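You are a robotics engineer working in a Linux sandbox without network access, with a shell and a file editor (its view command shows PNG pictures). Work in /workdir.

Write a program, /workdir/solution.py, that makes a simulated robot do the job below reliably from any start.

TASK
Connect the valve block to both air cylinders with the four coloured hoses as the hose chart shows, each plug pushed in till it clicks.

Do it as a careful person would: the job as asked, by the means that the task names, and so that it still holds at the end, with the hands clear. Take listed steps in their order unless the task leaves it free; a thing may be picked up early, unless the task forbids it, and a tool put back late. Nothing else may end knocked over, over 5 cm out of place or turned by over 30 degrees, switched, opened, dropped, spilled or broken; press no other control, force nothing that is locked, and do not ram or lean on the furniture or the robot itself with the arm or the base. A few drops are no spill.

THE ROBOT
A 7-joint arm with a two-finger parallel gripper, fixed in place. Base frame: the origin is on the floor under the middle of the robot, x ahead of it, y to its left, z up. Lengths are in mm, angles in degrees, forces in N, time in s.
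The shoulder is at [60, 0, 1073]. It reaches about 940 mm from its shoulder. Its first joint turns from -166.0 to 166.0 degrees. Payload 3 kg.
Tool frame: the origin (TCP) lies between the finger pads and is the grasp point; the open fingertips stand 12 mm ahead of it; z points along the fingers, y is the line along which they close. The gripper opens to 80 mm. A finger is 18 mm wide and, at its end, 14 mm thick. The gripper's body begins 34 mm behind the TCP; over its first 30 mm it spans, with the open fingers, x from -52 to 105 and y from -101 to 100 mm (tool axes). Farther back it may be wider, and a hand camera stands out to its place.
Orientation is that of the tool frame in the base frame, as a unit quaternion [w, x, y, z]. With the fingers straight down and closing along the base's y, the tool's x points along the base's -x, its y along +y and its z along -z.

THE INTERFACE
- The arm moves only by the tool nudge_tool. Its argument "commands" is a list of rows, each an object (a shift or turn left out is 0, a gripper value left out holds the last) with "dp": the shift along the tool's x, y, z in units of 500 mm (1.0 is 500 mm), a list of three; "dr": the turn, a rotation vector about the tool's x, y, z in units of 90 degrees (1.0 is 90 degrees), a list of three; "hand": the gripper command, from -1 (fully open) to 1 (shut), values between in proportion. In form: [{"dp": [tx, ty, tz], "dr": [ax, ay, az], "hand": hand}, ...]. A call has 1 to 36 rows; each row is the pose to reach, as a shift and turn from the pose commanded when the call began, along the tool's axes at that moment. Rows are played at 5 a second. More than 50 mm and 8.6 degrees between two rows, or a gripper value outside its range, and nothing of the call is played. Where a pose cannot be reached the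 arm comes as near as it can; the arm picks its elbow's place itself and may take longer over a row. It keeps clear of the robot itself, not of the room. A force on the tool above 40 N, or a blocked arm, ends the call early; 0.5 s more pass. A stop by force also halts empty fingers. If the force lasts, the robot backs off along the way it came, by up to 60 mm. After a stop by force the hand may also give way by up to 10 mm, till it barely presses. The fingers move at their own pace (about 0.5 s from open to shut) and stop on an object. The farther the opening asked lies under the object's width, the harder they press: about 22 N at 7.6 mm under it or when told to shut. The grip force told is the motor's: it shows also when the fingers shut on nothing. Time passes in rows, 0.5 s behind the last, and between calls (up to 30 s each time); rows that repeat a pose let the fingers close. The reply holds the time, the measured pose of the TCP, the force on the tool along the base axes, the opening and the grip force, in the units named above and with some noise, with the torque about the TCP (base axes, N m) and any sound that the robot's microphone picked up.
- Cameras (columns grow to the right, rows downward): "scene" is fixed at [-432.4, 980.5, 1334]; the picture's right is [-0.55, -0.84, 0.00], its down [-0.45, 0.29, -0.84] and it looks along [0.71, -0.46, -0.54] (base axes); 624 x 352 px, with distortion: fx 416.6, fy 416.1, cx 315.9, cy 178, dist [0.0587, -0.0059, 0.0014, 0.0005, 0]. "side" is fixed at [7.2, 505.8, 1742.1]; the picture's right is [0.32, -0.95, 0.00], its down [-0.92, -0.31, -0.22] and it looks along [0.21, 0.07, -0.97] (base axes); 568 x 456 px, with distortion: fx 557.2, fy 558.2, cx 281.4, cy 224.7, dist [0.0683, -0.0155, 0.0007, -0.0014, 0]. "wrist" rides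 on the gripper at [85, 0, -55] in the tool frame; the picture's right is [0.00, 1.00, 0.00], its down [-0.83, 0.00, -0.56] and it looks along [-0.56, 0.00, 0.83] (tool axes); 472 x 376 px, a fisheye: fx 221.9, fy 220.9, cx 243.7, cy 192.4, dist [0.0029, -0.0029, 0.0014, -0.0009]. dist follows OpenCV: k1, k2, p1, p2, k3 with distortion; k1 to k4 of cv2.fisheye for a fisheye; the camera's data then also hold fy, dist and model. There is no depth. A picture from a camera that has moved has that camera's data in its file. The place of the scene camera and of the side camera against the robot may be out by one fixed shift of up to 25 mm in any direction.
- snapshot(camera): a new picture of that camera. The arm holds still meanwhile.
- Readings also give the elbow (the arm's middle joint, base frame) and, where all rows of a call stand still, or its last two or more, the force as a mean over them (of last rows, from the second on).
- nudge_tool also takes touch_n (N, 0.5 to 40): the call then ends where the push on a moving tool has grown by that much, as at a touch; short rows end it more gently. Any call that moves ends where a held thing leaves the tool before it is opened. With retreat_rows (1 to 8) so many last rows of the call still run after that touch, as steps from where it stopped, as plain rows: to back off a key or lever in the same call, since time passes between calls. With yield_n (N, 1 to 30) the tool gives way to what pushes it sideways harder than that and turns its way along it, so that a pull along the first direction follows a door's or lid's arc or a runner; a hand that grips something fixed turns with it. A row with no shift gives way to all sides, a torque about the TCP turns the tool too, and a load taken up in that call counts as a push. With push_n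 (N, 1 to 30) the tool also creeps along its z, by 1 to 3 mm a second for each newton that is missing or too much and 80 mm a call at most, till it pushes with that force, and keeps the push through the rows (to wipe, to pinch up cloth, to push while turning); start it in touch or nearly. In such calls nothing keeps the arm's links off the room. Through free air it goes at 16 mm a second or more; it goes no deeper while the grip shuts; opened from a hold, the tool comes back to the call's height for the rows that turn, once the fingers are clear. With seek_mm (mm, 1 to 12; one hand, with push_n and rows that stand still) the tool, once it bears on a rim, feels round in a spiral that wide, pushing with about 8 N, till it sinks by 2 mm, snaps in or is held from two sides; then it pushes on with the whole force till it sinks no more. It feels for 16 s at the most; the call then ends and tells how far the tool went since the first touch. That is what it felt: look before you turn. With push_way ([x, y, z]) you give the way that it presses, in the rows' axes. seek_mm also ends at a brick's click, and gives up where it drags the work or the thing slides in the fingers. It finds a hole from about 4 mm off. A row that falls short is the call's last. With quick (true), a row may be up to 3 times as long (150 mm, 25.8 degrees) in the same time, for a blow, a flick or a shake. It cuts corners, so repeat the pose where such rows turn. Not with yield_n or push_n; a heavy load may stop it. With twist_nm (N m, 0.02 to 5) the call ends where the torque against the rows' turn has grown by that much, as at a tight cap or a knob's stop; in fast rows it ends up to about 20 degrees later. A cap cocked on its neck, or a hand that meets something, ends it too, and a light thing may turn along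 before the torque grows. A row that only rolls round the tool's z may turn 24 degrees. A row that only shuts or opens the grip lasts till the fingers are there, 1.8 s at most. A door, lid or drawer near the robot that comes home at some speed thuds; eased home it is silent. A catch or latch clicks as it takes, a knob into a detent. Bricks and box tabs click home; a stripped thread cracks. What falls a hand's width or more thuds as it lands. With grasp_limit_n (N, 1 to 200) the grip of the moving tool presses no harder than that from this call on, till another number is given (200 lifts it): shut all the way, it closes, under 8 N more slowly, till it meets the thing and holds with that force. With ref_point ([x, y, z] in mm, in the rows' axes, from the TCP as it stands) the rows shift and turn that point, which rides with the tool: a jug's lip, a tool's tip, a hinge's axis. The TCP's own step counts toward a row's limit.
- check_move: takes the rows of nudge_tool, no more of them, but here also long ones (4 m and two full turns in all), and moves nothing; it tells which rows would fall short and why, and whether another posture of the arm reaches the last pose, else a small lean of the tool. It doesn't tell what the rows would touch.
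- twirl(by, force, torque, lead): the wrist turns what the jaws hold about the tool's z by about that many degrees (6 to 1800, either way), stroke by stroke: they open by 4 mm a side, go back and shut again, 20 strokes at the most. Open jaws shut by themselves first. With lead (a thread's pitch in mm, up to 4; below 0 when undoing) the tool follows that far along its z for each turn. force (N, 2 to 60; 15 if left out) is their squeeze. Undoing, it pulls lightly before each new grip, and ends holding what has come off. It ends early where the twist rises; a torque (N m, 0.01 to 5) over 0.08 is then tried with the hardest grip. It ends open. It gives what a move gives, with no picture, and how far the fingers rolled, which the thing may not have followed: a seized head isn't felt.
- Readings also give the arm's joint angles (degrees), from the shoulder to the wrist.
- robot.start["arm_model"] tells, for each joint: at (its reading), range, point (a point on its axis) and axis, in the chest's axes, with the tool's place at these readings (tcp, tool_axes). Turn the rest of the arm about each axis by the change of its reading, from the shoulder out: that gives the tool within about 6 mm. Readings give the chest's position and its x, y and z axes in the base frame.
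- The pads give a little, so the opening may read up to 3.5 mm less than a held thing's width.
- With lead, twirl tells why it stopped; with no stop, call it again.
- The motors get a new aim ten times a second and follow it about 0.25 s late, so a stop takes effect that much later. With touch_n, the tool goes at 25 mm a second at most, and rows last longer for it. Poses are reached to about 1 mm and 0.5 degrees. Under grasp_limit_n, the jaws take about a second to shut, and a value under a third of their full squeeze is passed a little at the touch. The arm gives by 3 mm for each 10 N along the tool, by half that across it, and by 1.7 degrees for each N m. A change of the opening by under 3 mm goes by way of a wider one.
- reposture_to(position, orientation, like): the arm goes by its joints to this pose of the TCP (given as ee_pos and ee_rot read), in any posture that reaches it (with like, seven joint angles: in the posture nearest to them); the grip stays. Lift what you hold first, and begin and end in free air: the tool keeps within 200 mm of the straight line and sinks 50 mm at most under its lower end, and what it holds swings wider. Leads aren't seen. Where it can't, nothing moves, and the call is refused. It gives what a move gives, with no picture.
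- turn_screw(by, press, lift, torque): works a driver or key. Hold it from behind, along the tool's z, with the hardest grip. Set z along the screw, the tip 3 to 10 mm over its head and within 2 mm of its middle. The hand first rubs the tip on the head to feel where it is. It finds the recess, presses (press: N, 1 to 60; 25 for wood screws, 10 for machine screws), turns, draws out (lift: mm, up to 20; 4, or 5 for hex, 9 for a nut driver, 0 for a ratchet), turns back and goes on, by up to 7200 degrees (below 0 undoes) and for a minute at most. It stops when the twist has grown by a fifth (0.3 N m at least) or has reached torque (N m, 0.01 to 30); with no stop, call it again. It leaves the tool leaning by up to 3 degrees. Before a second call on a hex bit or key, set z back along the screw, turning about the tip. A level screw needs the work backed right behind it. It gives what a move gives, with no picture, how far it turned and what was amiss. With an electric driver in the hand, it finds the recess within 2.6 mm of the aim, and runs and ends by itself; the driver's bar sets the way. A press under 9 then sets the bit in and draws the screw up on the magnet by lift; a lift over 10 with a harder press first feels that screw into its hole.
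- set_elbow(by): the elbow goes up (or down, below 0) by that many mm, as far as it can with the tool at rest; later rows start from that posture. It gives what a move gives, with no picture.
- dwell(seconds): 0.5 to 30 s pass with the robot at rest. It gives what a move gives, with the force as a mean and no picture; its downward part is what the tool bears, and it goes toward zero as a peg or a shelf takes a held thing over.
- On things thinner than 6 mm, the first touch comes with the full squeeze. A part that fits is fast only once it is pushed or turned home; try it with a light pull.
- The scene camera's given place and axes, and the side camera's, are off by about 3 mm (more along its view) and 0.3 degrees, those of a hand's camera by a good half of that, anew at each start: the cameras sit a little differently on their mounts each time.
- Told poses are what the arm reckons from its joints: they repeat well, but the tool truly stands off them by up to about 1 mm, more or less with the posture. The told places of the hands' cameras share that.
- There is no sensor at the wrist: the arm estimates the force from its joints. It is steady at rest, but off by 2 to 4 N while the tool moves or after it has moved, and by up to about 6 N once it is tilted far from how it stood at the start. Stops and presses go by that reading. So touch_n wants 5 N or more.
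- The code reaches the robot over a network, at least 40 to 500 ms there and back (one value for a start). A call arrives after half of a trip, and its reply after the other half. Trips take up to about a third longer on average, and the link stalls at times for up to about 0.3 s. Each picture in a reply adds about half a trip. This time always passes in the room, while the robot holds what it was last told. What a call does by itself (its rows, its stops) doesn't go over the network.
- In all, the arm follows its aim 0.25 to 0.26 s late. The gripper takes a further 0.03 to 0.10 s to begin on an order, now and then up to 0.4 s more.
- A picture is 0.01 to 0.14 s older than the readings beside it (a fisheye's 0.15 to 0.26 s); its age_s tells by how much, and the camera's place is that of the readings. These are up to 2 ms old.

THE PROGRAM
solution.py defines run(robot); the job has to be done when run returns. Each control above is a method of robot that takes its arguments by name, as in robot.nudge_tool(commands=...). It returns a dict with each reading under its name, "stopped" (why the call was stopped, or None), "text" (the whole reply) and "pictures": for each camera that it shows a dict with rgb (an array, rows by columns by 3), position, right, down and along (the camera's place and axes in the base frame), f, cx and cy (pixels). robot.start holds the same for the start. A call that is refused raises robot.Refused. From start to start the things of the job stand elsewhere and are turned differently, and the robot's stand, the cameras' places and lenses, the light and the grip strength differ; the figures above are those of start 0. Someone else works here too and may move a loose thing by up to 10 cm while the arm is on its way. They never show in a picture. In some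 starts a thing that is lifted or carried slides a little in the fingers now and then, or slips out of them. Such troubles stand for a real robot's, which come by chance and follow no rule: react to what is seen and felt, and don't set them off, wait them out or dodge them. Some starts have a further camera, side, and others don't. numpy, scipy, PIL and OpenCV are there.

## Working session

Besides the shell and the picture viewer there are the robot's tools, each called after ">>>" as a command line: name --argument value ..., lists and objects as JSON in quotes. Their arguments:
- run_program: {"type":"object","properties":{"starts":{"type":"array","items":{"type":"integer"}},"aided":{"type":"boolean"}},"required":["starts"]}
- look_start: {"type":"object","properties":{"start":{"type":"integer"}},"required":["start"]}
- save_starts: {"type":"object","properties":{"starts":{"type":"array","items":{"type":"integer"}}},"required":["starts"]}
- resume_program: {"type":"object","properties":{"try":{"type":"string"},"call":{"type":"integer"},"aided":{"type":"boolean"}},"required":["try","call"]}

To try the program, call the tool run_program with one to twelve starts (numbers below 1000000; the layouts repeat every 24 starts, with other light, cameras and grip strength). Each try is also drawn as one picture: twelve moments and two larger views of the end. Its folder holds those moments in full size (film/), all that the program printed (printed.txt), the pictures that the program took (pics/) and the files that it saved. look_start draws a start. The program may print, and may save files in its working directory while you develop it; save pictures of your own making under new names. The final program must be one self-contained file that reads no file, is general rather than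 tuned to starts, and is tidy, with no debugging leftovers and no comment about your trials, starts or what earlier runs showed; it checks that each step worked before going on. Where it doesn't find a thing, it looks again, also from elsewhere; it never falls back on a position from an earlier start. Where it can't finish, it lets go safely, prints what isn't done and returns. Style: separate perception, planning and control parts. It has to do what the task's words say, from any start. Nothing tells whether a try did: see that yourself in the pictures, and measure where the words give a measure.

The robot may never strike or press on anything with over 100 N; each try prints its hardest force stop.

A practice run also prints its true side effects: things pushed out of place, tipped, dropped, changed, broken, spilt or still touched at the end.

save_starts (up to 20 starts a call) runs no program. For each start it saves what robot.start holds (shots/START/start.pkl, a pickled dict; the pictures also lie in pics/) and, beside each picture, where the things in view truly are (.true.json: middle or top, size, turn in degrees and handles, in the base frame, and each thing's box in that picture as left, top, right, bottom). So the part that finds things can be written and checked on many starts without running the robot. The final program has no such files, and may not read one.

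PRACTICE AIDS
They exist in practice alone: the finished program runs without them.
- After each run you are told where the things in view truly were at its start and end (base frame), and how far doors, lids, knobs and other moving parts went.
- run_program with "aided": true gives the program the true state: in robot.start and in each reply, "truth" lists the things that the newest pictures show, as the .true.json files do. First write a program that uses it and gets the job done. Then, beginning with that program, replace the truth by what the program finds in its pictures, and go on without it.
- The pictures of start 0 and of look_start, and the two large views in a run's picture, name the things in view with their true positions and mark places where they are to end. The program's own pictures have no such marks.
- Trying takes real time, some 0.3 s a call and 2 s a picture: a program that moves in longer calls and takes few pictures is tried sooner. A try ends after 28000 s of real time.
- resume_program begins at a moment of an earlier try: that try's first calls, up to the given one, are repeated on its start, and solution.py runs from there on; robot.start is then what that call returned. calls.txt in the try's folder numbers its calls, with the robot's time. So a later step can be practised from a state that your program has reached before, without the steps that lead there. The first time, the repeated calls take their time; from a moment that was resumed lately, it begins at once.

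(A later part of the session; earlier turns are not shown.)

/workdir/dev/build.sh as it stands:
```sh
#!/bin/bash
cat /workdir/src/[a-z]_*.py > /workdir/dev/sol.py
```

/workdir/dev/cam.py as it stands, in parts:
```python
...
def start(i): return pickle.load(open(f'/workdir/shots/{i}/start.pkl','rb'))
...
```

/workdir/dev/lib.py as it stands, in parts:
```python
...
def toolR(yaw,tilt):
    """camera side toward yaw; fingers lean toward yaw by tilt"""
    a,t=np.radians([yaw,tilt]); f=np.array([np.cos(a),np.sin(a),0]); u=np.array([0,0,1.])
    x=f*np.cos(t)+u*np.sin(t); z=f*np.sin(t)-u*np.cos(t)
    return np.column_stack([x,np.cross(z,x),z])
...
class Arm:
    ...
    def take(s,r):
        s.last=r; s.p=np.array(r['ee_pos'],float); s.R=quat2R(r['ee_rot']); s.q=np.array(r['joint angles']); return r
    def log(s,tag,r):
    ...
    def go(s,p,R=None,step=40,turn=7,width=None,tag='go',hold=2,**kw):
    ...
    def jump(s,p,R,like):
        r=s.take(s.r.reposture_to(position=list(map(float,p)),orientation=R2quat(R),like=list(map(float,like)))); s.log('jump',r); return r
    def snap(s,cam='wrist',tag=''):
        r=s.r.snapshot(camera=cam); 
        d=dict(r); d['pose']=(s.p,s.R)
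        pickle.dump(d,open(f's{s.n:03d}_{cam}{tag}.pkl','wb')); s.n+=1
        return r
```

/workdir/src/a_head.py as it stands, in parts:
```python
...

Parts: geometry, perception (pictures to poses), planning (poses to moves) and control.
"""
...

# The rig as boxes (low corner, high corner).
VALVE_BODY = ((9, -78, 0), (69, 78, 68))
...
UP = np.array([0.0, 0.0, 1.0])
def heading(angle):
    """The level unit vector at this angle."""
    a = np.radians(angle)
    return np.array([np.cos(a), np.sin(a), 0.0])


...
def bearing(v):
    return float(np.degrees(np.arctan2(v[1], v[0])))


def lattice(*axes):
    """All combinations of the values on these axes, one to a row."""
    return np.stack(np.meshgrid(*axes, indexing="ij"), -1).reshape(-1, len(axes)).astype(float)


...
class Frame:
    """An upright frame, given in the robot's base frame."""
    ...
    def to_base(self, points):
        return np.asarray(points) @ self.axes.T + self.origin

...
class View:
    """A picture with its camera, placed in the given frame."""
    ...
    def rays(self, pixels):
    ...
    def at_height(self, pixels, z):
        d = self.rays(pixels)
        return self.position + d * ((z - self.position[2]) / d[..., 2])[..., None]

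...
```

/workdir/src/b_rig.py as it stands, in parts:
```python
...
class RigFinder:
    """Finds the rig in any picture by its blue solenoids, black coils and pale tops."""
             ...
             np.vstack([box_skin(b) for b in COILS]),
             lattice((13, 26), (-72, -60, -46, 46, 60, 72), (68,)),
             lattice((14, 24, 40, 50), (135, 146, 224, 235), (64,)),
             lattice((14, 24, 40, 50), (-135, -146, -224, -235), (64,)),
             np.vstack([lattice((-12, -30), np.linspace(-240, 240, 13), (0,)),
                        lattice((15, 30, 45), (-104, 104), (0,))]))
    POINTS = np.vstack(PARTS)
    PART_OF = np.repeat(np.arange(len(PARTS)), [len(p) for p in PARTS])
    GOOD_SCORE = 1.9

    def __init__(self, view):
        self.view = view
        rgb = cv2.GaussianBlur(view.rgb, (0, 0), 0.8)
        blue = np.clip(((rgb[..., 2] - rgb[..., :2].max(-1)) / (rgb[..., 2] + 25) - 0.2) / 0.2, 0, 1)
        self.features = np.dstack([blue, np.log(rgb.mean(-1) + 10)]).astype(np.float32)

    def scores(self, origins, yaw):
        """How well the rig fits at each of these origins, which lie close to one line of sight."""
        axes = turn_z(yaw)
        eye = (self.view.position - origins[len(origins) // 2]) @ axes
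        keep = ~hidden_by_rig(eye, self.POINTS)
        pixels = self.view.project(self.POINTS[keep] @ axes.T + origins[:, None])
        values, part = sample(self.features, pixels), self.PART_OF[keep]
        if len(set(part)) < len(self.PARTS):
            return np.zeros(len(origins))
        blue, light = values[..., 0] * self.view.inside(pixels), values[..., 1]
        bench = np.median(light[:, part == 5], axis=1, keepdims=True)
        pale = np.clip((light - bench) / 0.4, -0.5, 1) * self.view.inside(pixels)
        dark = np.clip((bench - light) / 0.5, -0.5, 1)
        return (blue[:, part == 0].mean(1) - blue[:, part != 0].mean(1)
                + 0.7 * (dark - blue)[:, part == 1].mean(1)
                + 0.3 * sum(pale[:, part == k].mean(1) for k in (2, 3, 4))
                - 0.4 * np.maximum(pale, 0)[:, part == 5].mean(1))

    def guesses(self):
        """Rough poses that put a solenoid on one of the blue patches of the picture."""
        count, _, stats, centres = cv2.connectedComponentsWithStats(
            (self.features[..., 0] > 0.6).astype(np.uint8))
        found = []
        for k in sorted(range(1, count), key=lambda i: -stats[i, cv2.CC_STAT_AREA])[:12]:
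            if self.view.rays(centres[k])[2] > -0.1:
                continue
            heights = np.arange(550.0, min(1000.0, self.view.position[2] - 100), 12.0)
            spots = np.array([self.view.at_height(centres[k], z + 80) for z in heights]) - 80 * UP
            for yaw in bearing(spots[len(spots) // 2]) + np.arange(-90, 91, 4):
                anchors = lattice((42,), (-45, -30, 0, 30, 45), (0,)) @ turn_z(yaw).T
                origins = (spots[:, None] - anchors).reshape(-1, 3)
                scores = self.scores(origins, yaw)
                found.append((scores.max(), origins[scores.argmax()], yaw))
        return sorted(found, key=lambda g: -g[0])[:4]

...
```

```bash
cd /workdir/src; python3 - <<'E'
s=open('b_rig.py').read()
i=s.index("    def guesses(self):")
s=s[:i]+'''    def best_near(self, origin, yaws, step, reach):
        """The best fit (score, origin, yaw) on a grid round this origin."""
        span = np.arange(-reach, reach + 0.1, step)
        origins = origin + lattice(span, span, (0,))
        scores, yaw = max(((self.scores(origins, y), y) for y in yaws), key=lambda t: t[0].max())
        return scores.max(), origins[scores.argmax()], yaw

    def find(self, bench_z):
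        """The rig's frame, if the rig stands at one of the picture's blue patches; else None."""
        count, _, stats, centres = cv2.connectedComponentsWithStats(
            (self.features[..., 0] > 0.6).astype(np.uint8))
        fits = []
        for k in sorted(range(1, count), key=lambda i: -stats[i, cv2.CC_STAT_AREA])[:12]:
            if self.view.rays(centres[k])[2] > -0.1:
                continue
            spot = self.view.at_height(centres[k], bench_z + 80) - 80 * UP
            _, origin, yaw = max((self.best_near(spot - 42 * heading(y), [y], 8, 48)
                                  for y in bearing(spot) + np.arange(-90, 91, 4)), key=lambda f: f[0])
            fits.append(self.best_near(origin, yaw + np.arange(-4, 4.1), 2, 10))
        score, origin, yaw = max(fits, key=lambda f: f[0], default=(0.0, None, None))
        self.score = score
        return Frame(origin, float(yaw)) if score > self.GOOD_SCORE else None


'''
s=s.replace("GOOD_SCORE = 1.9","GOOD_SCORE = 1.15").replace("which lie close to one line of sight","which lie close together")
open('b_rig.py','w').write(s)
s=open('a_head.py').read()
s=s.replace("# The rig as boxes","USUAL_BENCH_HEIGHT = 740.0  # a first guess only: the height is then seen and felt\n\n# The rig as boxes")
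open('a_head.py','w').write(s)
E
cd ../dev; ./build.sh; cat > t_rig.py <<'E'
from sol import *; from cam import start
import time
for i in range(44):
    s=start(i); out=[]
    t=time.time()
    for c in ('scene','side','wrist'):
        F=RigFinder(View(s['pictures'][c])); fr=F.find(740)
        out.append(f"{F.score:.2f} {fr.origin[:2].round().astype(int)} {fr.yaw:.0f}" if fr else f'{F.score:.2f} none')
    print(i,' | '.join(out))
print(time.time()-t)
E
python3 t_rig.py; cat > /workdir/solution.py <<'E'
import sys; sys.path.insert(0,'/workdir/dev')
from lib import *
import sol
def run(robot):
    a=Arm(robot); a.log=lambda t,r: print(t,r['stopped'],r['joint angles']) if r['stopped'] or t=='jump' else None
    fr=sol.RigFinder(sol.View(robot.start['pictures']['scene'])).find(740)
    p=fr.to_base([-150,0,290]); R=toolR(fr.yaw,40)
    a.jump(p,R,[sol.bearing(p-[60,0,0]),5,0,125,-45,25,-115]); a.go(p,R,hold=0)
    r=a.snap(); fr=sol.RigFinder(sol.View(r['pictures']['wrist'])).find(740) or fr
    for y in (140,-140):
        a.go(fr.to_base([-170,y,160]),toolR(fr.yaw,25),hold=1); a.snap()
    rows=a.rows([(fr.to_base([-170,300,20]),toolR(fr.yaw+60,0))],-1)
    r=robot.check_move(commands=rows); print({k:v for k,v in r.items() if k!='pictures'})
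E
```

```text
0 1.78 [263 685] 45 | 1.83 [265 682] 44 | 1.36 [263 669] 46
1 1.54 [279 598] 43 | 1.71 [281 587] 45 | 1.63 [273 600] 45
2 1.83 [289 675] 46 | 1.74 [283 674] 45 | 1.28 [269 663] 47
3 1.56 [619 292] -0 | 0.68 none | 1.56 [612 278] 0
4 1.82 [435 669] 45 | 1.86 [434 673] 44 | 1.06 none
5 1.65 [331 606] 45 | 1.85 [336 608] 44 | 1.53 [345 599] 45
6 1.78 [292 634] 44 | 1.74 [302 629] 44 | 1.36 [307 634] 45
7 1.71 [440 625] 47 | 1.75 [442 627] 45 | 1.33 [450 638] 44
8 1.61 [359 606] 44 | 1.62 [356 596] 45 | 1.69 [343 595] 44
9 1.65 [434 674] 46 | 1.65 [430 675] 45 | 1.28 [410 660] 52
10 1.84 [424 650] 45 | 1.68 [425 660] 44 | 1.40 [409 665] 45
11 1.59 [624 272] -1 | 1.87 [633 268] 0 | 1.67 [612 281] 0
12 1.86 [300 624] 45 | 1.75 [300 633] 45 | 1.13 none
13 1.34 [666 317] 0 | 1.75 [674 317] 0 | 0.93 none
14 1.71 [341 619] 45 | 1.63 [346 614] 44 | 1.15 [336 592] 46
15 1.81 [422 604] 46 | 1.76 [428 606] 44 | 1.37 [420 589] 46
16 1.60 [374 615] 45 | 1.83 [377 623] 45 | 1.47 [374 637] 45
17 1.71 [270 663] 45 | 1.83 [276 660] 45 | 1.32 [269 666] 45
18 1.80 [317 578] 45 | 1.77 [309 574] 45 | 1.34 [303 559] 46
19 1.49 [290 636] 45 | 1.68 [295 635] 44 | 1.55 [308 631] 46
20 1.82 [376 547] 45 | 1.84 [378 554] 44 | 1.51 [376 563] 45
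21 1.63 [257 676] 45 | 1.85 [265 664] 45 | 1.62 [271 669] 44
22 1.58 [664 349] -1 | 1.77 [666 351] 0 | 1.25 [661 323] 1
23 1.79 [392 567] 45 | 1.77 [393 570] 45 | 1.31 [374 561] 47
24 1.78 [268 667] 45 | 1.67 [270 662] 45 | 0.99 none
25 1.90 [290 607] 46 | 1.72 [274 618] 45 | 0.97 none
26 1.61 [255 675] 46 | 1.84 [268 672] 45 | 1.09 none
27 1.75 [619 268] -1 | 1.66 [621 273] -1 | 1.53 [615 281] -1
28 1.80 [444 665] 44 | 1.56 [427 666] 45 | 1.37 [408 661] 46
29 1.66 [353 603] 46 | 1.87 [361 593] 45 | 1.29 [331 596] 45
30 1.75 [299 640] 45 | 1.72 [302 644] 45 | 1.26 [300 630] 46
31 1.76 [454 625] 44 | 1.96 [458 628] 46 | 1.57 [455 631] 45
32 1.62 [344 614] 44 | 1.74 [339 605] 44 | 1.45 [346 598] 44
33 1.56 [397 690] 45 | 0.55 none | 1.49 [416 674] 45
34 1.68 [416 681] 45 | 1.65 [420 688] 46 | 1.66 [410 663] 45
35 1.84 [614 286] -1 | 1.89 [610 275] -0 | 1.02 none
36 1.83 [326 621] 46 | 1.80 [313 624] 45 | 1.23 [ 711 1356] 137
37 1.57 [679 335] -0 | 0.63 none | 1.50 [664 331] -0
38 1.70 [344 612] 45 | 1.83 [350 610] 45 | 1.12 none
39 1.80 [407 615] 43 | 1.83 [415 592] 45 | 1.63 [414 600] 45
40 1.52 [374 617] 45 | 1.83 [385 623] 45 | 1.52 [377 634] 45
41 1.75 [281 662] 44 | 1.87 [285 662] 45 | 0.96 none
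42 1.75 [311 555] 45 | 1.77 [320 562] 45 | 1.60 [311 556] 44
43 1.73 [320 637] 45 | 0.77 none | 1.36 [304 632] 46
6.444548606872559
```

>>> run_program --starts '[24,25,26,27,28,29,30,31,32,33,34,35]' --aided true

```text
start 24: the program crashed; ended at 4 s after 1 calls; force stops 0; side effects: none; picture: runs/013_start24/film.png
truly, at the start (base frame, mm): red air hose middle [-13.0, 614.0, 743.0]; red plug middle [-8.0, 738.0, 746.0], turned -22.0 degrees; red plug middle [70.0, 706.0, 746.0], turned -22.0 degrees; green air hose middle [110.0, 623.0, 743.0]; green plug middle [190.0, 716.0, 746.0], turned -60.0 degrees; green plug middle [232.0, 644.0, 746.0], turned -59.0 degrees; blue air hose middle [89.0, 520.0, 744.0]; blue plug middle [135.0, 643.0, 746.0], turned -37.0 degrees; blue plug middle [207.0, 561.0, 746.0], turned -50.0 degrees; yellow air hose middle [246.0, 464.0, 743.0]; yellow plug middle [325.0, 559.0, 746.0], turned -60.0 degrees; yellow plug middle [367.0, 487.0, 746.0], turned -60.0 degrees
truly, at the end (base frame, mm): red air hose middle [-13.0, 614.0, 743.0]; red plug middle [-8.0, 738.0, 746.0], turned -22.0 degrees; red plug middle [70.0, 706.0, 746.0], turned -22.0 degrees; green air hose middle [110.0, 623.0, 743.0]; green plug middle [190.0, 716.0, 746.0], turned -60.0 degrees; green plug middle [232.0, 644.0, 746.0], turned -59.0 degrees; blue air hose middle [89.0, 520.0, 744.0]; blue plug middle [135.0, 643.0, 746.0], turned -37.0 degrees; blue plug middle [207.0, 561.0, 746.0], turned -50.0 degrees; yellow air hose middle [246.0, 464.0, 743.0]; yellow plug middle [325.0, 559.0, 746.0], turned -60.0 degrees; yellow plug middle [367.0, 487.0, 746.0], turned -60.0 degrees
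Traceback (most recent call last):
  File "solution.py", line 8, in run
    a.jump(p,R,[sol.bearing(p-[60,0,0]),5,0,125,-45,25,-115]); a.go(p,R,hold=0)
    ~~~~~~^^^^^^^^^^^^^^^^^^^^^^^^^^^^^^^^^^^^^^^^^^^^^^^^^^^
  File "/workdir/dev/lib.py", line 59, in jump
    r=s.take(s.r.reposture_to(position=list(map(float,p)),orientation=R2quat(R),like=list(map(float,like)))); s.log('jump',r); return r
             ~~~~~~~~~~~~~~~~^^^^^^^^^^^^^^^^^^^^^^^^^^^^^^^^^^^^^^^^^^^^^^^^^^^^^^^^^^^^^^^^^^^^^^^^^^^^^^
Refused: it found no way there; nothing moved

start 25: the program ran to its end; ended at 14 s after 8 calls; force stops 0; side effects: none; picture: runs/013_start25/film.png
truly, at the start (base frame, mm): red air hose middle [2.0, 557.0, 743.0]; red plug middle [23.0, 678.0, 746.0], turned -30.0 degrees; red plug middle [96.0, 637.0, 746.0], turned -30.0 degrees; green air hose middle [100.0, 467.0, 744.0]; green plug middle [196.0, 543.0, 746.0], turned -70.0 degrees; green plug middle [224.0, 465.0, 746.0], turned -72.0 degrees; blue air hose middle [158.0, 513.0, 743.0]; blue plug middle [205.0, 625.0, 746.0], turned -48.0 degrees; blue plug middle [269.0, 570.0, 746.0], turned -42.0 degrees; yellow air hose middle [219.0, 291.0, 743.0]; yellow plug middle [291.0, 392.0, 746.0], turned -55.0 degrees; yellow plug middle [338.0, 323.0, 746.0], turned -55.0 degrees; teal work shirt middle [572.0, 111.0, 749.0], its own corners (two of the hem, then the upper outer ends) [[507.0, 317.0, 742.0], [498.0, 305.0, 752.0], [682.0, 274.0, 745.0], [703.0, 277.0, 749.0]], the middle of its top edge [361.0, 115.0, 761.0], 31% lying open
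truly, at the end (base frame, mm): red air hose middle [2.0, 557.0, 743.0]; red plug middle [23.0, 678.0, 746.0], turned -30.0 degrees; red plug middle [96.0, 637.0, 746.0], turned -30.0 degrees; green air hose middle [100.0, 467.0, 744.0]; green plug middle [196.0, 543.0, 746.0], turned -70.0 degrees; green plug middle [224.0, 465.0, 746.0], turned -72.0 degrees; blue air hose middle [158.0, 513.0, 743.0]; blue plug middle [205.0, 625.0, 746.0], turned -48.0 degrees; blue plug middle [269.0, 570.0, 746.0], turned -42.0 degrees; yellow air hose middle [219.0, 291.0, 743.0]; yellow plug middle [291.0, 392.0, 746.0], turned -55.0 degrees; yellow plug middle [338.0, 323.0, 746.0], turned -55.0 degrees; teal work shirt middle [572.0, 111.0, 749.0], its own corners (two of the hem, then the upper outer ends) [[507.0, 317.0, 742.0], [498.0, 305.0, 752.0], [682.0, 274.0, 745.0], [703.0, 277.0, 749.0]], the middle of its top edge [361.0, 115.0, 761.0], 31% lying open; hose chart middle [364.0, 806.0, 873.0], turned -36.0 degrees
jump None [73.8, -10.6, 0.6, 145.7, -65.1, 19.3, -93.7]
{'stopped': None, 'text': 'every row is in reach', 'every row is in reach': '', 'truth': [{'name': 'red air hose', 'centre': [2.0, 557.0, 743.0], 'corners': [[85.0, 618.0, 746.0], [12.0, 660.0, 746.0], [-56.0, 520.0, 742.0], [-9.0, 482.0, 742.0]], 'top_z': 747.0}, {'name': 'red plug', 'centre': [23.0, 678.0, 746.0], 'size': [13.0, 13.0, 46.0], 'yaw': -30.0, 'tilt': 90, 'foot_top_z': [740.0, 753.0]}, {'name': 'red plug', 'centre': [96.0, 637.0, 746.0], 'size': [13.0, 13.0, 46.0], 'yaw': -30.0, 'tilt': 90, 'foot_top_z': [740.0, 753.0]}, {'name': 'green air hose', 'centre': [100.0, 467.0, 744.0], 'corners': [[176.0, 536.0, 746.0], [26.0, 470.0, 743.0], [37.0, 426.0, 742.0], [204.0, 459.0, 746.0]], 'top_z':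 747.0}, {'name': 'green plug', 'centre': [196.0, 543.0, 746.0], 'size': [13.0, 13.0, 46.0], 'yaw': -70.0, 'tilt': 90, 'foot_top_z': [739.0, 754.0]}, {'name': 'green plug', 'centre': [224.0, 465.0, 746.0], 'size': [13.0, 13.0, 46.0], 'yaw': -72.0, 'tilt': 90, 'foot_top_z': [740.0, 753.0]}, {'name': 'blue air hose', 'centre': [158.0, 513.0, 743.0], 'corners': [[255.0, 554.0, 746.0], [189.0, 611.0, 746.0], [91.0, 484.0, 742.0], [134.0, 443.0, 742.0]], 'top_z': 747.0}, {'name': 'blue plug', 'centre': [205.0, 625.0, 746.0], 'size': [13.0, 13.0, 46.0], 'yaw': -48.0, 'tilt': 90, 'foot_top_z': [740.0, 753.0]}, {'name': 'blue plug', 'centre': [269.0, 570.0, 746.0], 'size': [13.0, 13.0, 46.0], 'yaw': -42.0, 'tilt': 90, 'foot_top_z': [740.0, 753.0]}, {'name': 'yellow air hose', 'centre': [219.0, 291.0, 743.0], 'corners': [[273.0, 380.0, 746.0], [152.0, 278.0, 742.0], [177.0, 228.0, 741.0], [321.0, 311.0, 746.0]], 'top_z': 747.0}, {'name': 'yellow plug', 'centre': [291.0, 392.0, 746.0], 'size': [13.0, 13.0, 46.0], 'yaw': -55.0, 'tilt': 90, 'foot_top_z': [740.0, 753.0]}, {'name': 'yellow plug', 'centre': [338.0, 323.0, 746.0], 'size': [13.0, 13.0, 46.0], 'yaw': -55.0, 'tilt': 90, 'foot_top_z': [740.0, 753.0]}, {'name': 'teal work shirt', 'centre': [572.0, 111.0, 749.0], 'corners': [[763.0, 130.0, 746.0], [507.0, 317.0, 742.0], [332.0, 141.0, 742.0], [576.0, -103.0, 755.0]], 'top_z': 775.0, 'own_corners': [[507.0, 317.0, 742.0], [498.0, 305.0, 752.0], [682.0, 274.0, 745.0], [703.0, 277.0, 749.0]], 'lies_open': 0.31, 'neck': [361.0, 115.0, 761.0]}, {'name': 'hose chart', 'centre': [364.0, 806.0, 873.0], 'size': [420.0, 193.0, 265.0], 'yaw': -36.0, 'tilt': 0, 'foot_top_z': [740.0, 1005.0]}]}

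start 26: the program ran to its end; ended at 19 s after 8 calls; force stops 0; side effects: none; picture: runs/013_start26/film.png
truly, at the start (base frame, mm): red air hose middle [47.0, 556.0, 743.0]; red plug middle [76.0, 676.0, 746.0], turned -34.0 degrees; red plug middle [146.0, 630.0, 746.0], turned -35.0 degrees; green air hose middle [90.0, 601.0, 744.0]; green plug middle [157.0, 719.0, 746.0], turned -43.0 degrees; green plug middle [197.0, 632.0, 746.0], turned -48.0 degrees; blue air hose middle [178.0, 526.0, 743.0]; blue plug middle [265.0, 614.0, 746.0], turned -65.0 degrees; blue plug middle [301.0, 538.0, 746.0], turned -65.0 degrees; yellow air hose middle [305.0, 369.0, 743.0]; yellow plug middle [345.0, 486.0, 746.0], turned -39.0 degrees; yellow plug middle [410.0, 433.0, 746.0], turned -39.0 degrees; teal work shirt middle [572.0, 181.0, 749.0], its own corners (two of the hem, then the upper outer ends) [[507.0, 388.0, 742.0], [498.0, 376.0, 752.0], [682.0, 345.0, 745.0], [703.0, 348.0, 749.0]], the middle of its top edge [361.0, 186.0, 761.0], 31% lying open
truly, at the end (base frame, mm): red air hose middle [47.0, 556.0, 743.0]; red plug middle [76.0, 676.0, 746.0], turned -34.0 degrees; red plug middle [146.0, 630.0, 746.0], turned -35.0 degrees; green air hose middle [90.0, 601.0, 744.0]; green plug middle [157.0, 719.0, 746.0], turned -43.0 degrees; green plug middle [197.0, 632.0, 746.0], turned -48.0 degrees; blue air hose middle [178.0, 526.0, 743.0]; blue plug middle [265.0, 614.0, 746.0], turned -65.0 degrees; blue plug middle [301.0, 538.0, 746.0], turned -65.0 degrees; yellow air hose middle [305.0, 369.0, 743.0]; yellow plug middle [345.0, 486.0, 746.0], turned -39.0 degrees; yellow plug middle [410.0, 433.0, 746.0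], turned -39.0 degrees; teal work shirt middle [572.0, 181.0, 749.0], its own corners (two of the hem, then the upper outer ends) [[507.0, 388.0, 742.0], [498.0, 376.0, 752.0], [682.0, 345.0, 745.0], [703.0, 348.0, 749.0]], the middle of its top edge [361.0, 186.0, 761.0], 31% lying open
jump None [59.1, -1.2, 22.5, 134.5, -61.8, 24.8, -91.7]
{'stopped': None, 'text': 'every row is in reach', 'every row is in reach': '', 'truth': [{'name': 'red air hose', 'centre': [47.0, 556.0, 743.0], 'corners': [[134.0, 613.0, 746.0], [64.0, 659.0, 746.0], [-12.0, 523.0, 742.0], [33.0, 482.0, 742.0]], 'top_z': 747.0}, {'name': 'red plug', 'centre': [76.0, 676.0, 746.0], 'size': [13.0, 13.0, 46.0], 'yaw': -34.0, 'tilt': 90, 'foot_top_z': [740.0, 753.0]}, {'name': 'red plug', 'centre': [146.0, 630.0, 746.0], 'size': [13.0, 13.0, 46.0], 'yaw': -35.0, 'tilt': 90, 'foot_top_z': [740.0, 753.0]}, {'name': 'green air hose', 'centre': [90.0, 601.0, 744.0], 'corners': [[143.0, 704.0, 746.0], [20.0, 574.0, 742.0], [62.0, 535.0, 746.0], [182.0, 618.0, 746.0]], 'top_z': 747.0}, {'name': 'green plug', 'centre': [157.0, 719.0, 746.0], 'size': [13.0, 13.0, 46.0], 'yaw': -43.0, 'tilt': 90, 'foot_top_z': [740.0, 753.0]}, {'name': 'green plug', 'centre': [197.0, 632.0, 746.0], 'size': [13.0, 13.0, 46.0], 'yaw': -48.0, 'tilt': 90, 'foot_top_z': [739.0, 754.0]}, {'name': 'blue air hose', 'centre': [178.0, 526.0, 743.0], 'corners': [[246.0, 605.0, 746.0], [105.0, 526.0, 742.0], [123.0, 474.0, 742.0], [282.0, 529.0, 746.0]], 'top_z': 747.0}, {'name': 'blue plug', 'centre': [265.0, 614.0, 746.0], 'size': [13.0, 13.0, 46.0], 'yaw': -65.0, 'tilt': 90, 'foot_top_z': [740.0, 753.0]}, {'name': 'blue plug', 'centre': [301.0, 538.0, 746.0], 'size': [13.0, 13.0, 46.0], 'yaw': -65.0, 'tilt': 90, 'foot_top_z': [740.0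, 753.0]}, {'name': 'yellow air hose', 'centre': [305.0, 369.0, 743.0], 'corners': [[397.0, 417.0, 746.0], [332.0, 469.0, 746.0], [244.0, 338.0, 742.0], [282.0, 296.0, 742.0]], 'top_z': 747.0}, {'name': 'yellow plug', 'centre': [345.0, 486.0, 746.0], 'size': [13.0, 13.0, 46.0], 'yaw': -39.0, 'tilt': 90, 'foot_top_z': [740.0, 753.0]}, {'name': 'yellow plug', 'centre': [410.0, 433.0, 746.0], 'size': [13.0, 13.0, 46.0], 'yaw': -39.0, 'tilt': 90, 'foot_top_z': [740.0, 753.0]}, {'name': 'teal work shirt', 'centre': [572.0, 181.0, 749.0], 'corners': [[763.0, 201.0, 746.0], [507.0, 388.0, 742.0], [332.0, 212.0, 742.0], [576.0, -32.0, 755.0]], 'top_z': 775.0, 'own_corners': [[507.0, 388.0, 742.0], [498.0, 376.0, 752.0], [682.0, 345.0, 745.0], [703.0, 348.0, 749.0]], 'lies_open': 0.31, 'neck': [361.0, 186.0, 761.0]}]}

start 27: the program ran to its end; ended at 17 s after 8 calls; force stops 0; side effects: none; picture: runs/013_start27/film.png
truly, at the start (base frame, mm): red air hose middle [386.0, 426.0, 743.0]; red plug middle [464.0, 522.0, 746.0], turned -59.0 degrees; red plug middle [508.0, 449.0, 746.0], turned -59.0 degrees; green air hose middle [470.0, 461.0, 744.0]; green plug middle [584.0, 453.0, 746.0], turned -118.0 degrees; green plug middle [545.0, 379.0, 746.0], turned -118.0 degrees; blue air hose middle [393.0, 245.0, 743.0]; blue plug middle [476.0, 336.0, 746.0], turned -62.0 degrees; blue plug middle [515.0, 262.0, 746.0], turned -62.0 degrees; yellow air hose middle [401.0, 22.0, 743.0]; yellow plug middle [484.0, 113.0, 746.0], turned -62.0 degrees; yellow plug middle [523.0, 39.0, 746.0], turned -62.0 degrees
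truly, at the end (base frame, mm): red air hose middle [386.0, 426.0, 743.0]; red plug middle [464.0, 522.0, 746.0], turned -59.0 degrees; red plug middle [508.0, 449.0, 746.0], turned -59.0 degrees; green air hose middle [470.0, 461.0, 744.0]; green plug middle [584.0, 453.0, 746.0], turned -118.0 degrees; green plug middle [545.0, 379.0, 746.0], turned -118.0 degrees; blue air hose middle [393.0, 245.0, 743.0]; blue plug middle [476.0, 336.0, 746.0], turned -62.0 degrees; blue plug middle [515.0, 262.0, 746.0], turned -62.0 degrees; yellow air hose middle [401.0, 22.0, 743.0]; yellow plug middle [484.0, 113.0, 746.0], turned -62.0 degrees; yellow plug middle [523.0, 39.0, 746.0], turned -62.0 degrees; teal work shirt middle [483.0, -276.0, 749.0], its own corners (two of the hem, then the upper outer ends) [[583.0, -84.0, 742.0], [568.0, -86.0, 752.0], [677.0, -239.0, 745.0], [693.0, -251.0, 749.0]], the middle of its top edge [337.0, -124.0, 761.0], 31% lying open; hose chart middle [843.0, 329.0, 873.0], turned -98.0 degrees
jump None [19.5, -15.4, 13.7, 150.0, -60.5, 20.8, -92.3]
{'stopped': None, 'text': 'every row is in reach', 'every row is in reach': '', 'truth': [{'name': 'red air hose', 'centre': [386.0, 426.0, 743.0], 'corners': [[490.0, 439.0, 746.0], [446.0, 511.0, 746.0], [318.0, 422.0, 742.0], [341.0, 366.0, 742.0]], 'top_z': 747.0}, {'name': 'red plug', 'centre': [464.0, 522.0, 746.0], 'size': [13.0, 13.0, 46.0], 'yaw': -59.0, 'tilt': 90, 'foot_top_z': [740.0, 753.0]}, {'name': 'red plug', 'centre': [508.0, 449.0, 746.0], 'size': [13.0, 13.0, 46.0], 'yaw': -59.0, 'tilt': 90, 'foot_top_z': [740.0, 753.0]}, {'name': 'green air hose', 'centre': [470.0, 461.0, 744.0], 'corners': [[566.0, 463.0, 746.0], [488.0, 525.0, 742.0], [399.0, 429.0, 743.0], [526.0, 389.0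, 746.0]], 'top_z': 747.0}, {'name': 'green plug', 'centre': [584.0, 453.0, 746.0], 'size': [13.0, 13.0, 46.0], 'yaw': -118.0, 'tilt': 90, 'foot_top_z': [740.0, 753.0]}, {'name': 'green plug', 'centre': [545.0, 379.0, 746.0], 'size': [13.0, 13.0, 46.0], 'yaw': -118.0, 'tilt': 90, 'foot_top_z': [740.0, 753.0]}, {'name': 'blue air hose', 'centre': [393.0, 245.0, 743.0], 'corners': [[497.0, 252.0, 746.0], [458.0, 326.0, 746.0], [320.0, 242.0, 742.0], [340.0, 190.0, 742.0]], 'top_z': 747.0}, {'name': 'blue plug', 'centre': [476.0, 336.0, 746.0], 'size': [13.0, 13.0, 46.0], 'yaw': -62.0, 'tilt': 90, 'foot_top_z': [740.0, 753.0]}, {'name': 'blue plug', 'centre': [515.0, 262.0, 746.0], 'size': [13.0, 13.0, 46.0], 'yaw': -62.0, 'tilt': 90, 'foot_top_z': [740.0, 753.0]}, {'name': 'yellow air hose', 'centre': [401.0, 22.0, 743.0], 'corners': [[505.0, 29.0, 746.0], [466.0, 103.0, 746.0], [333.0, 17.0, 742.0], [352.0, -36.0, 742.0]], 'top_z': 747.0}, {'name': 'yellow plug', 'centre': [484.0, 113.0, 746.0], 'size': [13.0, 13.0, 46.0], 'yaw': -62.0, 'tilt': 90, 'foot_top_z': [740.0, 753.0]}, {'name': 'yellow plug', 'centre': [523.0, 39.0, 746.0], 'size': [13.0, 13.0, 46.0], 'yaw': -62.0, 'tilt': 90, 'foot_top_z': [740.0, 753.0]}, {'name': 'teal work shirt', 'centre': [483.0, -276.0, 749.0], 'corners': [[631.0, -398.0, 746.0], [583.0, -84.0, 742.0], [334.0, -85.0, 742.0], [335.0, -430.0, 755.0]], 'top_z': 775.0, 'own_corners': [[583.0, -84.0, 742.0], [568.0, -86.0, 752.0], [677.0, -239.0, 745.0], [693.0, -251.0, 749.0]], 'lies_open': 0.31, 'neck': [337.0, -124.0, 761.0]}, {'name': 'hose chart', 'centre': [843.0, 329.0, 873.0], 'size': [420.0, 193.0, 265.0], 'yaw': -98.0, 'tilt': 0, 'foot_top_z': [740.0, 1005.0]}]}

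start 28: the program ran to its end; ended at 20 s after 8 calls; force stops 0; side effects: none; picture: runs/013_start28/film.png
truly, at the start (base frame, mm): red air hose middle [130.0, 579.0, 742.0]; red plug middle [200.0, 683.0, 746.0], turned -52.0 degrees; red plug middle [250.0, 609.0, 746.0], turned -54.0 degrees; green air hose middle [233.0, 570.0, 744.0]; green plug middle [292.0, 678.0, 746.0], turned -49.0 degrees; green plug middle [348.0, 616.0, 746.0], turned -49.0 degrees; blue air hose middle [337.0, 535.0, 743.0]; blue plug middle [423.0, 624.0, 746.0], turned -64.0 degrees; blue plug middle [460.0, 548.0, 746.0], turned -64.0 degrees; yellow air hose middle [301.0, 464.0, 744.0]; yellow plug middle [393.0, 549.0, 746.0], turned -64.0 degrees; yellow plug middle [422.0, 471.0, 746.0], turned -67.0 degrees
truly, at the end (base frame, mm): red air hose middle [130.0, 579.0, 742.0]; red plug middle [200.0, 683.0, 746.0], turned -52.0 degrees; red plug middle [250.0, 609.0, 746.0], turned -54.0 degrees; green air hose middle [233.0, 570.0, 744.0]; green plug middle [292.0, 678.0, 746.0], turned -49.0 degrees; green plug middle [348.0, 616.0, 746.0], turned -49.0 degrees; blue air hose middle [337.0, 535.0, 743.0]; blue plug middle [423.0, 624.0, 746.0], turned -64.0 degrees; blue plug middle [460.0, 548.0, 746.0], turned -64.0 degrees; yellow air hose middle [301.0, 464.0, 744.0]; yellow plug middle [393.0, 549.0, 746.0], turned -64.0 degrees; yellow plug middle [422.0, 471.0, 746.0], turned -67.0 degrees; teal work shirt middle [714.0, 182.0, 749.0], its own corners (two of the hem, then the upper outer ends) [[649.0, 388.0, 742.0], [639.0, 376.0, 752.0], [824.0, 345.0, 745.0], [845.0, 348.0, 749.0]], the middle of its top edge [503.0,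 186.0, 761.0], 31% lying open
jump None [58.7, 6.5, 2.0, 127.7, -57.9, 12.8, -110.2]
{'stopped': None, 'text': 'every row is in reach', 'every row is in reach': '', 'truth': [{'name': 'red air hose', 'centre': [130.0, 579.0, 742.0], 'corners': [[184.0, 670.0, 746.0], [62.0, 573.0, 741.0], [88.0, 518.0, 740.0], [233.0, 597.0, 746.0]], 'top_z': 747.0}, {'name': 'red plug', 'centre': [200.0, 683.0, 746.0], 'size': [13.0, 13.0, 46.0], 'yaw': -52.0, 'tilt': 90, 'foot_top_z': [740.0, 753.0]}, {'name': 'red plug', 'centre': [250.0, 609.0, 746.0], 'size': [13.0, 13.0, 46.0], 'yaw': -54.0, 'tilt': 90, 'foot_top_z': [740.0, 753.0]}, {'name': 'green air hose', 'centre': [233.0, 570.0, 744.0], 'corners': [[276.0, 664.0, 746.0], [164.0, 545.0, 746.0], [209.0, 507.0, 742.0], [332.0, 602.0, 746.0]], 'top_z': 747.0}, {'name': 'green plug', 'centre': [292.0, 678.0, 746.0], 'size': [13.0, 13.0, 46.0], 'yaw': -49.0, 'tilt': 90, 'foot_top_z': [739.0, 754.0]}, {'name': 'green plug', 'centre': [348.0, 616.0, 746.0], 'size': [13.0, 13.0, 46.0], 'yaw': -49.0, 'tilt': 90, 'foot_top_z': [739.0, 753.0]}, {'name': 'blue air hose', 'centre': [337.0, 535.0, 743.0], 'corners': [[405.0, 615.0, 746.0], [263.0, 529.0, 742.0], [288.0, 479.0, 742.0], [441.0, 539.0, 746.0]], 'top_z': 747.0}, {'name': 'blue plug', 'centre': [423.0, 624.0, 746.0], 'size': [13.0, 13.0, 46.0], 'yaw': -64.0, 'tilt': 90, 'foot_top_z': [740.0, 753.0]}, {'name': 'blue plug', 'centre': [460.0, 548.0, 746.0], 'size': [13.0, 13.0, 46.0], 'yaw': -64.0, 'tilt': 90, 'foot_top_z': [740.0, 753.0]}, {'name': 'yellow air hose', 'centre': [301.0, 464.0, 744.0], 'corners': [[374.0, 540.0, 746.0], [231.0, 462.0, 745.0], [245.0, 411.0, 742.0], [403.0, 463.0, 746.0]], 'top_z': 747.0}, {'name': 'yellow plug', 'centre': [393.0, 549.0, 746.0], 'size':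 [13.0, 13.0, 46.0], 'yaw': -64.0, 'tilt': 90, 'foot_top_z': [739.0, 754.0]}, {'name': 'yellow plug', 'centre': [422.0, 471.0, 746.0], 'size': [13.0, 13.0, 46.0], 'yaw': -67.0, 'tilt': 90, 'foot_top_z': [740.0, 753.0]}, {'name': 'teal work shirt', 'centre': [714.0, 182.0, 749.0], 'corners': [[904.0, 201.0, 746.0], [649.0, 388.0, 742.0], [473.0, 212.0, 742.0], [718.0, -32.0, 755.0]], 'top_z': 775.0, 'own_corners': [[649.0, 388.0, 742.0], [639.0, 376.0, 752.0], [824.0, 345.0, 745.0], [845.0, 348.0, 749.0]], 'lies_open': 0.31, 'neck': [503.0, 186.0, 761.0]}]}

start 29: the program ran to its end; ended at 20 s after 8 calls; force stops 0; side effects: none; picture: runs/013_start29/film.png
truly, at the start (base frame, mm): red air hose middle [76.0, 487.0, 742.0]; red plug middle [55.0, 609.0, 746.0], turned -10.0 degrees; red plug middle [137.0, 594.0, 746.0], turned -10.0 degrees; green air hose middle [246.0, 423.0, 744.0]; green plug middle [279.0, 540.0, 746.0], turned -34.0 degrees; green plug middle [346.0, 497.0, 746.0], turned -39.0 degrees; blue air hose middle [268.0, 413.0, 743.0]; blue plug middle [331.0, 532.0, 746.0], turned -41.0 degrees; blue plug middle [373.0, 453.0, 746.0], turned -44.0 degrees; yellow air hose middle [323.0, 251.0, 743.0]; yellow plug middle [322.0, 374.0, 746.0], turned -20.0 degrees; yellow plug middle [401.0, 346.0, 746.0], turned -20.0 degrees
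truly, at the end (base frame, mm): red air hose middle [76.0, 487.0, 742.0]; red plug middle [55.0, 609.0, 746.0], turned -10.0 degrees; red plug middle [137.0, 594.0, 746.0], turned -10.0 degrees; green air hose middle [246.0, 423.0, 744.0]; green plug middle [279.0, 540.0, 746.0], turned -34.0 degrees; green plug middle [346.0, 497.0, 746.0], turned -39.0 degrees; blue air hose middle [268.0, 413.0, 743.0]; blue plug middle [331.0, 532.0, 746.0], turned -41.0 degrees; blue plug middle [373.0, 453.0, 746.0], turned -44.0 degrees; yellow air hose middle [323.0, 251.0, 743.0]; yellow plug middle [322.0, 374.0, 746.0], turned -20.0 degrees; yellow plug middle [401.0, 346.0, 746.0], turned -20.0 degrees; hose chart middle [480.0, 791.0, 873.0], turned -58.0 degrees; teal work shirt middle [643.0, 111.0, 749.0], its own corners (two of the hem, then the upper outer ends) [[578.0, 317.0, 742.0], [569.0, 305.0, 752.0], [753.0, 275.0, 745.0], [774.0, 277.0, 749.0]], the middle of its top edge [432.0, 115.0, 761.0], 31% lying open
jump None [63.5, -8.0, 2.2, 143.9, -64.9, 13.9, -100.0]
{'stopped': None, 'text': 'every row is in reach', 'every row is in reach': '', 'truth': [{'name': 'red air hose', 'centre': [76.0, 487.0, 742.0], 'corners': [[133.0, 573.0, 746.0], [51.0, 588.0, 746.0], [33.0, 433.0, 739.0], [95.0, 416.0, 742.0]], 'top_z': 747.0}, {'name': 'red plug', 'centre': [55.0, 609.0, 746.0], 'size': [13.0, 13.0, 46.0], 'yaw': -10.0, 'tilt': 90, 'foot_top_z': [740.0, 753.0]}, {'name': 'red plug', 'centre': [137.0, 594.0, 746.0], 'size': [13.0, 13.0, 46.0], 'yaw': -10.0, 'tilt': 90, 'foot_top_z': [739.0, 754.0]}, {'name': 'green air hose', 'centre': [246.0, 423.0, 744.0], 'corners': [[333.0, 481.0, 746.0], [268.0, 523.0, 746.0], [186.0, 380.0, 744.0], [221.0, 353.0, 746.0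]], 'top_z': 747.0}, {'name': 'green plug', 'centre': [279.0, 540.0, 746.0], 'size': [13.0, 13.0, 46.0], 'yaw': -34.0, 'tilt': 90, 'foot_top_z': [739.0, 754.0]}, {'name': 'green plug', 'centre': [346.0, 497.0, 746.0], 'size': [13.0, 13.0, 46.0], 'yaw': -39.0, 'tilt': 90, 'foot_top_z': [740.0, 753.0]}, {'name': 'blue air hose', 'centre': [268.0, 413.0, 743.0], 'corners': [[359.0, 438.0, 746.0], [318.0, 516.0, 746.0], [201.0, 391.0, 742.0], [236.0, 346.0, 742.0]], 'top_z': 747.0}, {'name': 'blue plug', 'centre': [331.0, 532.0, 746.0], 'size': [13.0, 13.0, 46.0], 'yaw': -41.0, 'tilt': 90, 'foot_top_z': [740.0, 753.0]}, {'name': 'blue plug', 'centre': [373.0, 453.0, 746.0], 'size': [13.0, 13.0, 46.0], 'yaw': -44.0, 'tilt': 90, 'foot_top_z': [740.0, 753.0]}, {'name': 'yellow air hose', 'centre': [323.0, 251.0, 743.0], 'corners': [[394.0, 327.0, 746.0], [315.0, 355.0, 746.0], [276.0, 201.0, 740.0], [326.0, 175.0, 741.0]], 'top_z': 747.0}, {'name': 'yellow plug', 'centre': [322.0, 374.0, 746.0], 'size': [13.0, 13.0, 46.0], 'yaw': -20.0, 'tilt': 90, 'foot_top_z': [740.0, 753.0]}, {'name': 'yellow plug', 'centre': [401.0, 346.0, 746.0], 'size': [13.0, 13.0, 46.0], 'yaw': -20.0, 'tilt': 90, 'foot_top_z': [740.0, 753.0]}, {'name': 'hose chart', 'centre': [480.0, 791.0, 873.0], 'size': [420.0, 193.0, 265.0], 'yaw': -58.0, 'tilt': 0, 'foot_top_z': [740.0, 1005.0]}, {'name': 'teal work shirt', 'centre': [643.0, 111.0, 749.0], 'corners': [[834.0, 130.0, 746.0], [578.0, 317.0, 742.0], [403.0, 141.0, 742.0], [647.0, -102.0, 755.0]], 'top_z': 775.0, 'own_corners': [[578.0, 317.0, 742.0], [569.0, 305.0, 752.0], [753.0, 275.0, 745.0], [774.0, 277.0, 749.0]], 'lies_open': 0.31, 'neck': [432.0, 115.0, 761.0]}]}

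start 30: the program ran to its end; ended at 18 s after 8 calls; force stops 0; side effects: none; picture: runs/013_start30/film.png
truly, at the start (base frame, mm): red air hose middle [-2.0, 643.0, 743.0]; red plug middle [88.0, 728.0, 746.0], turned -67.0 degrees; red plug middle [121.0, 651.0, 746.0], turned -66.0 degrees; green air hose middle [147.0, 574.0, 743.0]; green plug middle [223.0, 671.0, 746.0], turned -57.0 degrees; green plug middle [268.0, 601.0, 746.0], turned -57.0 degrees; blue air hose middle [222.0, 426.0, 743.0]; blue plug middle [284.0, 533.0, 746.0], turned -50.0 degrees; blue plug middle [338.0, 469.0, 746.0], turned -50.0 degrees; yellow air hose middle [328.0, 332.0, 743.0]; yellow plug middle [394.0, 436.0, 746.0], turned -52.0 degrees; yellow plug middle [446.0, 370.0, 746.0], turned -52.0 degrees; worn collet middle [-106.0, 785.0, 759.0], turned -45.0 degrees
truly, at the end (base frame, mm): red air hose middle [-2.0, 643.0, 743.0]; red plug middle [88.0, 728.0, 746.0], turned -67.0 degrees; red plug middle [121.0, 651.0, 746.0], turned -66.0 degrees; green air hose middle [147.0, 574.0, 743.0]; green plug middle [223.0, 671.0, 746.0], turned -57.0 degrees; green plug middle [268.0, 601.0, 746.0], turned -57.0 degrees; blue air hose middle [222.0, 426.0, 743.0]; blue plug middle [284.0, 533.0, 746.0], turned -50.0 degrees; blue plug middle [338.0, 469.0, 746.0], turned -50.0 degrees; yellow air hose middle [328.0, 332.0, 743.0]; yellow plug middle [394.0, 436.0, 746.0], turned -52.0 degrees; yellow plug middle [446.0, 370.0, 746.0], turned -52.0 degrees; hose chart middle [539.0, 768.0, 873.0], turned -53.0 degrees; teal work shirt middle [608.0, 146.0, 749.0], its own corners (two of the hem, then the upper outer ends) [[543.0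, 353.0, 742.0], [533.0, 341.0, 752.0], [718.0, 310.0, 745.0], [739.0, 313.0, 749.0]], the middle of its top edge [397.0, 151.0, 761.0], 31% lying open
jump None [66.4, -5.1, 8.5, 139.6, -63.4, 19.9, -94.3]
{'stopped': None, 'text': 'every row is in reach', 'every row is in reach': '', 'truth': [{'name': 'red air hose', 'centre': [-2.0, 643.0, 743.0], 'corners': [[68.0, 720.0, 746.0], [-71.0, 648.0, 742.0], [-50.0, 588.0, 742.0], [102.0, 642.0, 746.0]], 'top_z': 747.0}, {'name': 'red plug', 'centre': [88.0, 728.0, 746.0], 'size': [13.0, 13.0, 46.0], 'yaw': -67.0, 'tilt': 90, 'foot_top_z': [740.0, 753.0]}, {'name': 'red plug', 'centre': [121.0, 651.0, 746.0], 'size': [13.0, 13.0, 46.0], 'yaw': -66.0, 'tilt': 90, 'foot_top_z': [740.0, 753.0]}, {'name': 'green air hose', 'centre': [147.0, 574.0, 743.0], 'corners': [[205.0, 660.0, 746.0], [75.0, 559.0, 742.0], [114.0, 515.0, 742.0], [250.0, 589.0, 746.0]], 'top_z': 747.0}, {'name': 'green plug', 'centre': [223.0, 671.0, 746.0], 'size': [13.0, 13.0, 46.0], 'yaw': -57.0, 'tilt': 90, 'foot_top_z': [740.0, 753.0]}, {'name': 'green plug', 'centre': [268.0, 601.0, 746.0], 'size': [13.0, 13.0, 46.0], 'yaw': -57.0, 'tilt': 90, 'foot_top_z': [740.0, 753.0]}, {'name': 'blue air hose', 'centre': [222.0, 426.0, 743.0], 'corners': [[268.0, 520.0, 746.0], [152.0, 407.0, 742.0], [182.0, 361.0, 742.0], [322.0, 456.0, 746.0]], 'top_z': 747.0}, {'name': 'blue plug', 'centre': [284.0, 533.0, 746.0], 'size': [13.0, 13.0, 46.0], 'yaw': -50.0, 'tilt': 90, 'foot_top_z': [740.0, 753.0]}, {'name': 'blue plug', 'centre': [338.0, 469.0, 746.0], 'size': [13.0, 13.0, 46.0], 'yaw': -50.0, 'tilt': 90, 'foot_top_z': [740.0, 753.0]}, {'name': 'yellow air hose', 'centre': [328.0, 332.0, 743.0], 'corners': [[377.0, 423.0, 746.0], [263.0, 319.0, 742.0], [291.0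, 266.0, 742.0], [429.0, 357.0, 746.0]], 'top_z': 747.0}, {'name': 'yellow plug', 'centre': [394.0, 436.0, 746.0], 'size': [13.0, 13.0, 46.0], 'yaw': -52.0, 'tilt': 90, 'foot_top_z': [740.0, 753.0]}, {'name': 'yellow plug', 'centre': [446.0, 370.0, 746.0], 'size': [13.0, 13.0, 46.0], 'yaw': -52.0, 'tilt': 90, 'foot_top_z': [740.0, 753.0]}, {'name': 'hose chart', 'centre': [539.0, 768.0, 873.0], 'size': [420.0, 193.0, 265.0], 'yaw': -53.0, 'tilt': 0, 'foot_top_z': [740.0, 1005.0]}, {'name': 'teal work shirt', 'centre': [608.0, 146.0, 749.0], 'corners': [[798.0, 166.0, 746.0], [543.0, 353.0, 742.0], [367.0, 177.0, 742.0], [612.0, -67.0, 755.0]], 'top_z': 775.0, 'own_corners': [[543.0, 353.0, 742.0], [533.0, 341.0, 752.0], [718.0, 310.0, 745.0], [739.0, 313.0, 749.0]], 'lies_open': 0.31, 'neck': [397.0, 151.0, 761.0]}]}

start 31: the program ran to its end; ended at 16 s after 8 calls; force stops 0; side effects: none; picture: runs/013_start31/film.png
truly, at the start (base frame, mm): red air hose middle [200.0, 549.0, 744.0]; red plug middle [257.0, 642.0, 746.0], turned -56.0 degrees; red plug middle [313.0, 613.0, 746.0], turned -47.0 degrees; green air hose middle [264.0, 573.0, 744.0]; green plug middle [333.0, 679.0, 746.0], turned -50.0 degrees; green plug middle [380.0, 609.0, 746.0], turned -54.0 degrees; blue air hose middle [318.0, 487.0, 743.0]; blue plug middle [422.0, 550.0, 746.0], turned -76.0 degrees; blue plug middle [443.0, 469.0, 746.0], turned -79.0 degrees; yellow air hose middle [465.0, 391.0, 743.0]; yellow plug middle [520.0, 502.0, 746.0], turned -46.0 degrees; yellow plug middle [578.0, 441.0, 746.0], turned -46.0 degrees
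truly, at the end (base frame, mm): red air hose middle [200.0, 549.0, 744.0]; red plug middle [257.0, 642.0, 746.0], turned -56.0 degrees; red plug middle [313.0, 613.0, 746.0], turned -47.0 degrees; green air hose middle [264.0, 573.0, 744.0]; green plug middle [333.0, 679.0, 746.0], turned -50.0 degrees; green plug middle [380.0, 609.0, 746.0], turned -54.0 degrees; blue air hose middle [318.0, 487.0, 743.0]; blue plug middle [422.0, 550.0, 746.0], turned -76.0 degrees; blue plug middle [443.0, 469.0, 746.0], turned -79.0 degrees; yellow air hose middle [465.0, 391.0, 743.0]; yellow plug middle [520.0, 502.0, 746.0], turned -46.0 degrees; yellow plug middle [578.0, 441.0, 746.0], turned -46.0 degrees; hose chart middle [656.0, 788.0, 873.0], turned -39.0 degrees; teal work shirt middle [749.0, 146.0, 749.0], its own corners (two of the hem, then the upper outer ends) [[684.0, 353.0, 742.0], [675.0, 341.0, 752.0], [859.0, 310.0, 745.0], [880.0, 313.0, 749.0]], the middle of its top edge [538.0, 151.0, 761.0], 31% lying open
jump None [59.0, 2.0, -2.3, 133.9, -59.6, 9.1, -111.1]
{'stopped': None, 'text': 'every row is in reach', 'every row is in reach': '', 'truth': [{'name': 'red air hose', 'centre': [200.0, 549.0, 744.0], 'corners': [[297.0, 599.0, 746.0], [240.0, 630.0, 746.0], [132.0, 525.0, 742.0], [173.0, 481.0, 746.0]], 'top_z': 747.0}, {'name': 'red plug', 'centre': [257.0, 642.0, 746.0], 'size': [13.0, 13.0, 46.0], 'yaw': -56.0, 'tilt': 90, 'foot_top_z': [739.0, 754.0]}, {'name': 'red plug', 'centre': [313.0, 613.0, 746.0], 'size': [13.0, 13.0, 46.0], 'yaw': -47.0, 'tilt': 90, 'foot_top_z': [739.0, 754.0]}, {'name': 'green air hose', 'centre': [264.0, 573.0, 744.0], 'corners': [[317.0, 665.0, 746.0], [194.0, 550.0, 742.0], [233.0, 511.0, 744.0], [363.0, 597.0,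 746.0]], 'top_z': 747.0}, {'name': 'green plug', 'centre': [333.0, 679.0, 746.0], 'size': [13.0, 13.0, 46.0], 'yaw': -50.0, 'tilt': 90, 'foot_top_z': [740.0, 753.0]}, {'name': 'green plug', 'centre': [380.0, 609.0, 746.0], 'size': [13.0, 13.0, 46.0], 'yaw': -54.0, 'tilt': 90, 'foot_top_z': [739.0, 754.0]}, {'name': 'blue air hose', 'centre': [318.0, 487.0, 743.0], 'corners': [[402.0, 545.0, 746.0], [246.0, 505.0, 742.0], [254.0, 450.0, 742.0], [422.0, 465.0, 746.0]], 'top_z': 747.0}, {'name': 'blue plug', 'centre': [422.0, 550.0, 746.0], 'size': [13.0, 13.0, 46.0], 'yaw': -76.0, 'tilt': 90, 'foot_top_z': [740.0, 753.0]}, {'name': 'blue plug', 'centre': [443.0, 469.0, 746.0], 'size': [13.0, 13.0, 46.0], 'yaw': -79.0, 'tilt': 90, 'foot_top_z': [740.0, 753.0]}, {'name': 'yellow air hose', 'centre': [465.0, 391.0, 743.0], 'corners': [[505.0, 487.0, 746.0], [401.0, 367.0, 742.0], [434.0, 321.0, 742.0], [563.0, 426.0, 746.0]], 'top_z': 747.0}, {'name': 'yellow plug', 'centre': [520.0, 502.0, 746.0], 'size': [13.0, 13.0, 46.0], 'yaw': -46.0, 'tilt': 90, 'foot_top_z': [740.0, 753.0]}, {'name': 'yellow plug', 'centre': [578.0, 441.0, 746.0], 'size': [13.0, 13.0, 46.0], 'yaw': -46.0, 'tilt': 90, 'foot_top_z': [740.0, 753.0]}, {'name': 'hose chart', 'centre': [656.0, 788.0, 873.0], 'size': [420.0, 193.0, 265.0], 'yaw': -39.0, 'tilt': 0, 'foot_top_z': [740.0, 1005.0]}, {'name': 'teal work shirt', 'centre': [749.0, 146.0, 749.0], 'corners': [[940.0, 165.0, 746.0], [684.0, 353.0, 742.0], [509.0, 176.0, 742.0], [753.0, -67.0, 755.0]], 'top_z': 775.0, 'own_corners': [[684.0, 353.0, 742.0], [675.0, 341.0, 752.0], [859.0, 310.0, 745.0], [880.0, 313.0, 749.0]], 'lies_open': 0.31, 'neck': [538.0, 151.0, 761.0]}]}

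start 32: the program ran to its end; ended at 19 s after 8 calls; force stops 0; side effects: none; picture: runs/013_start32/film.png
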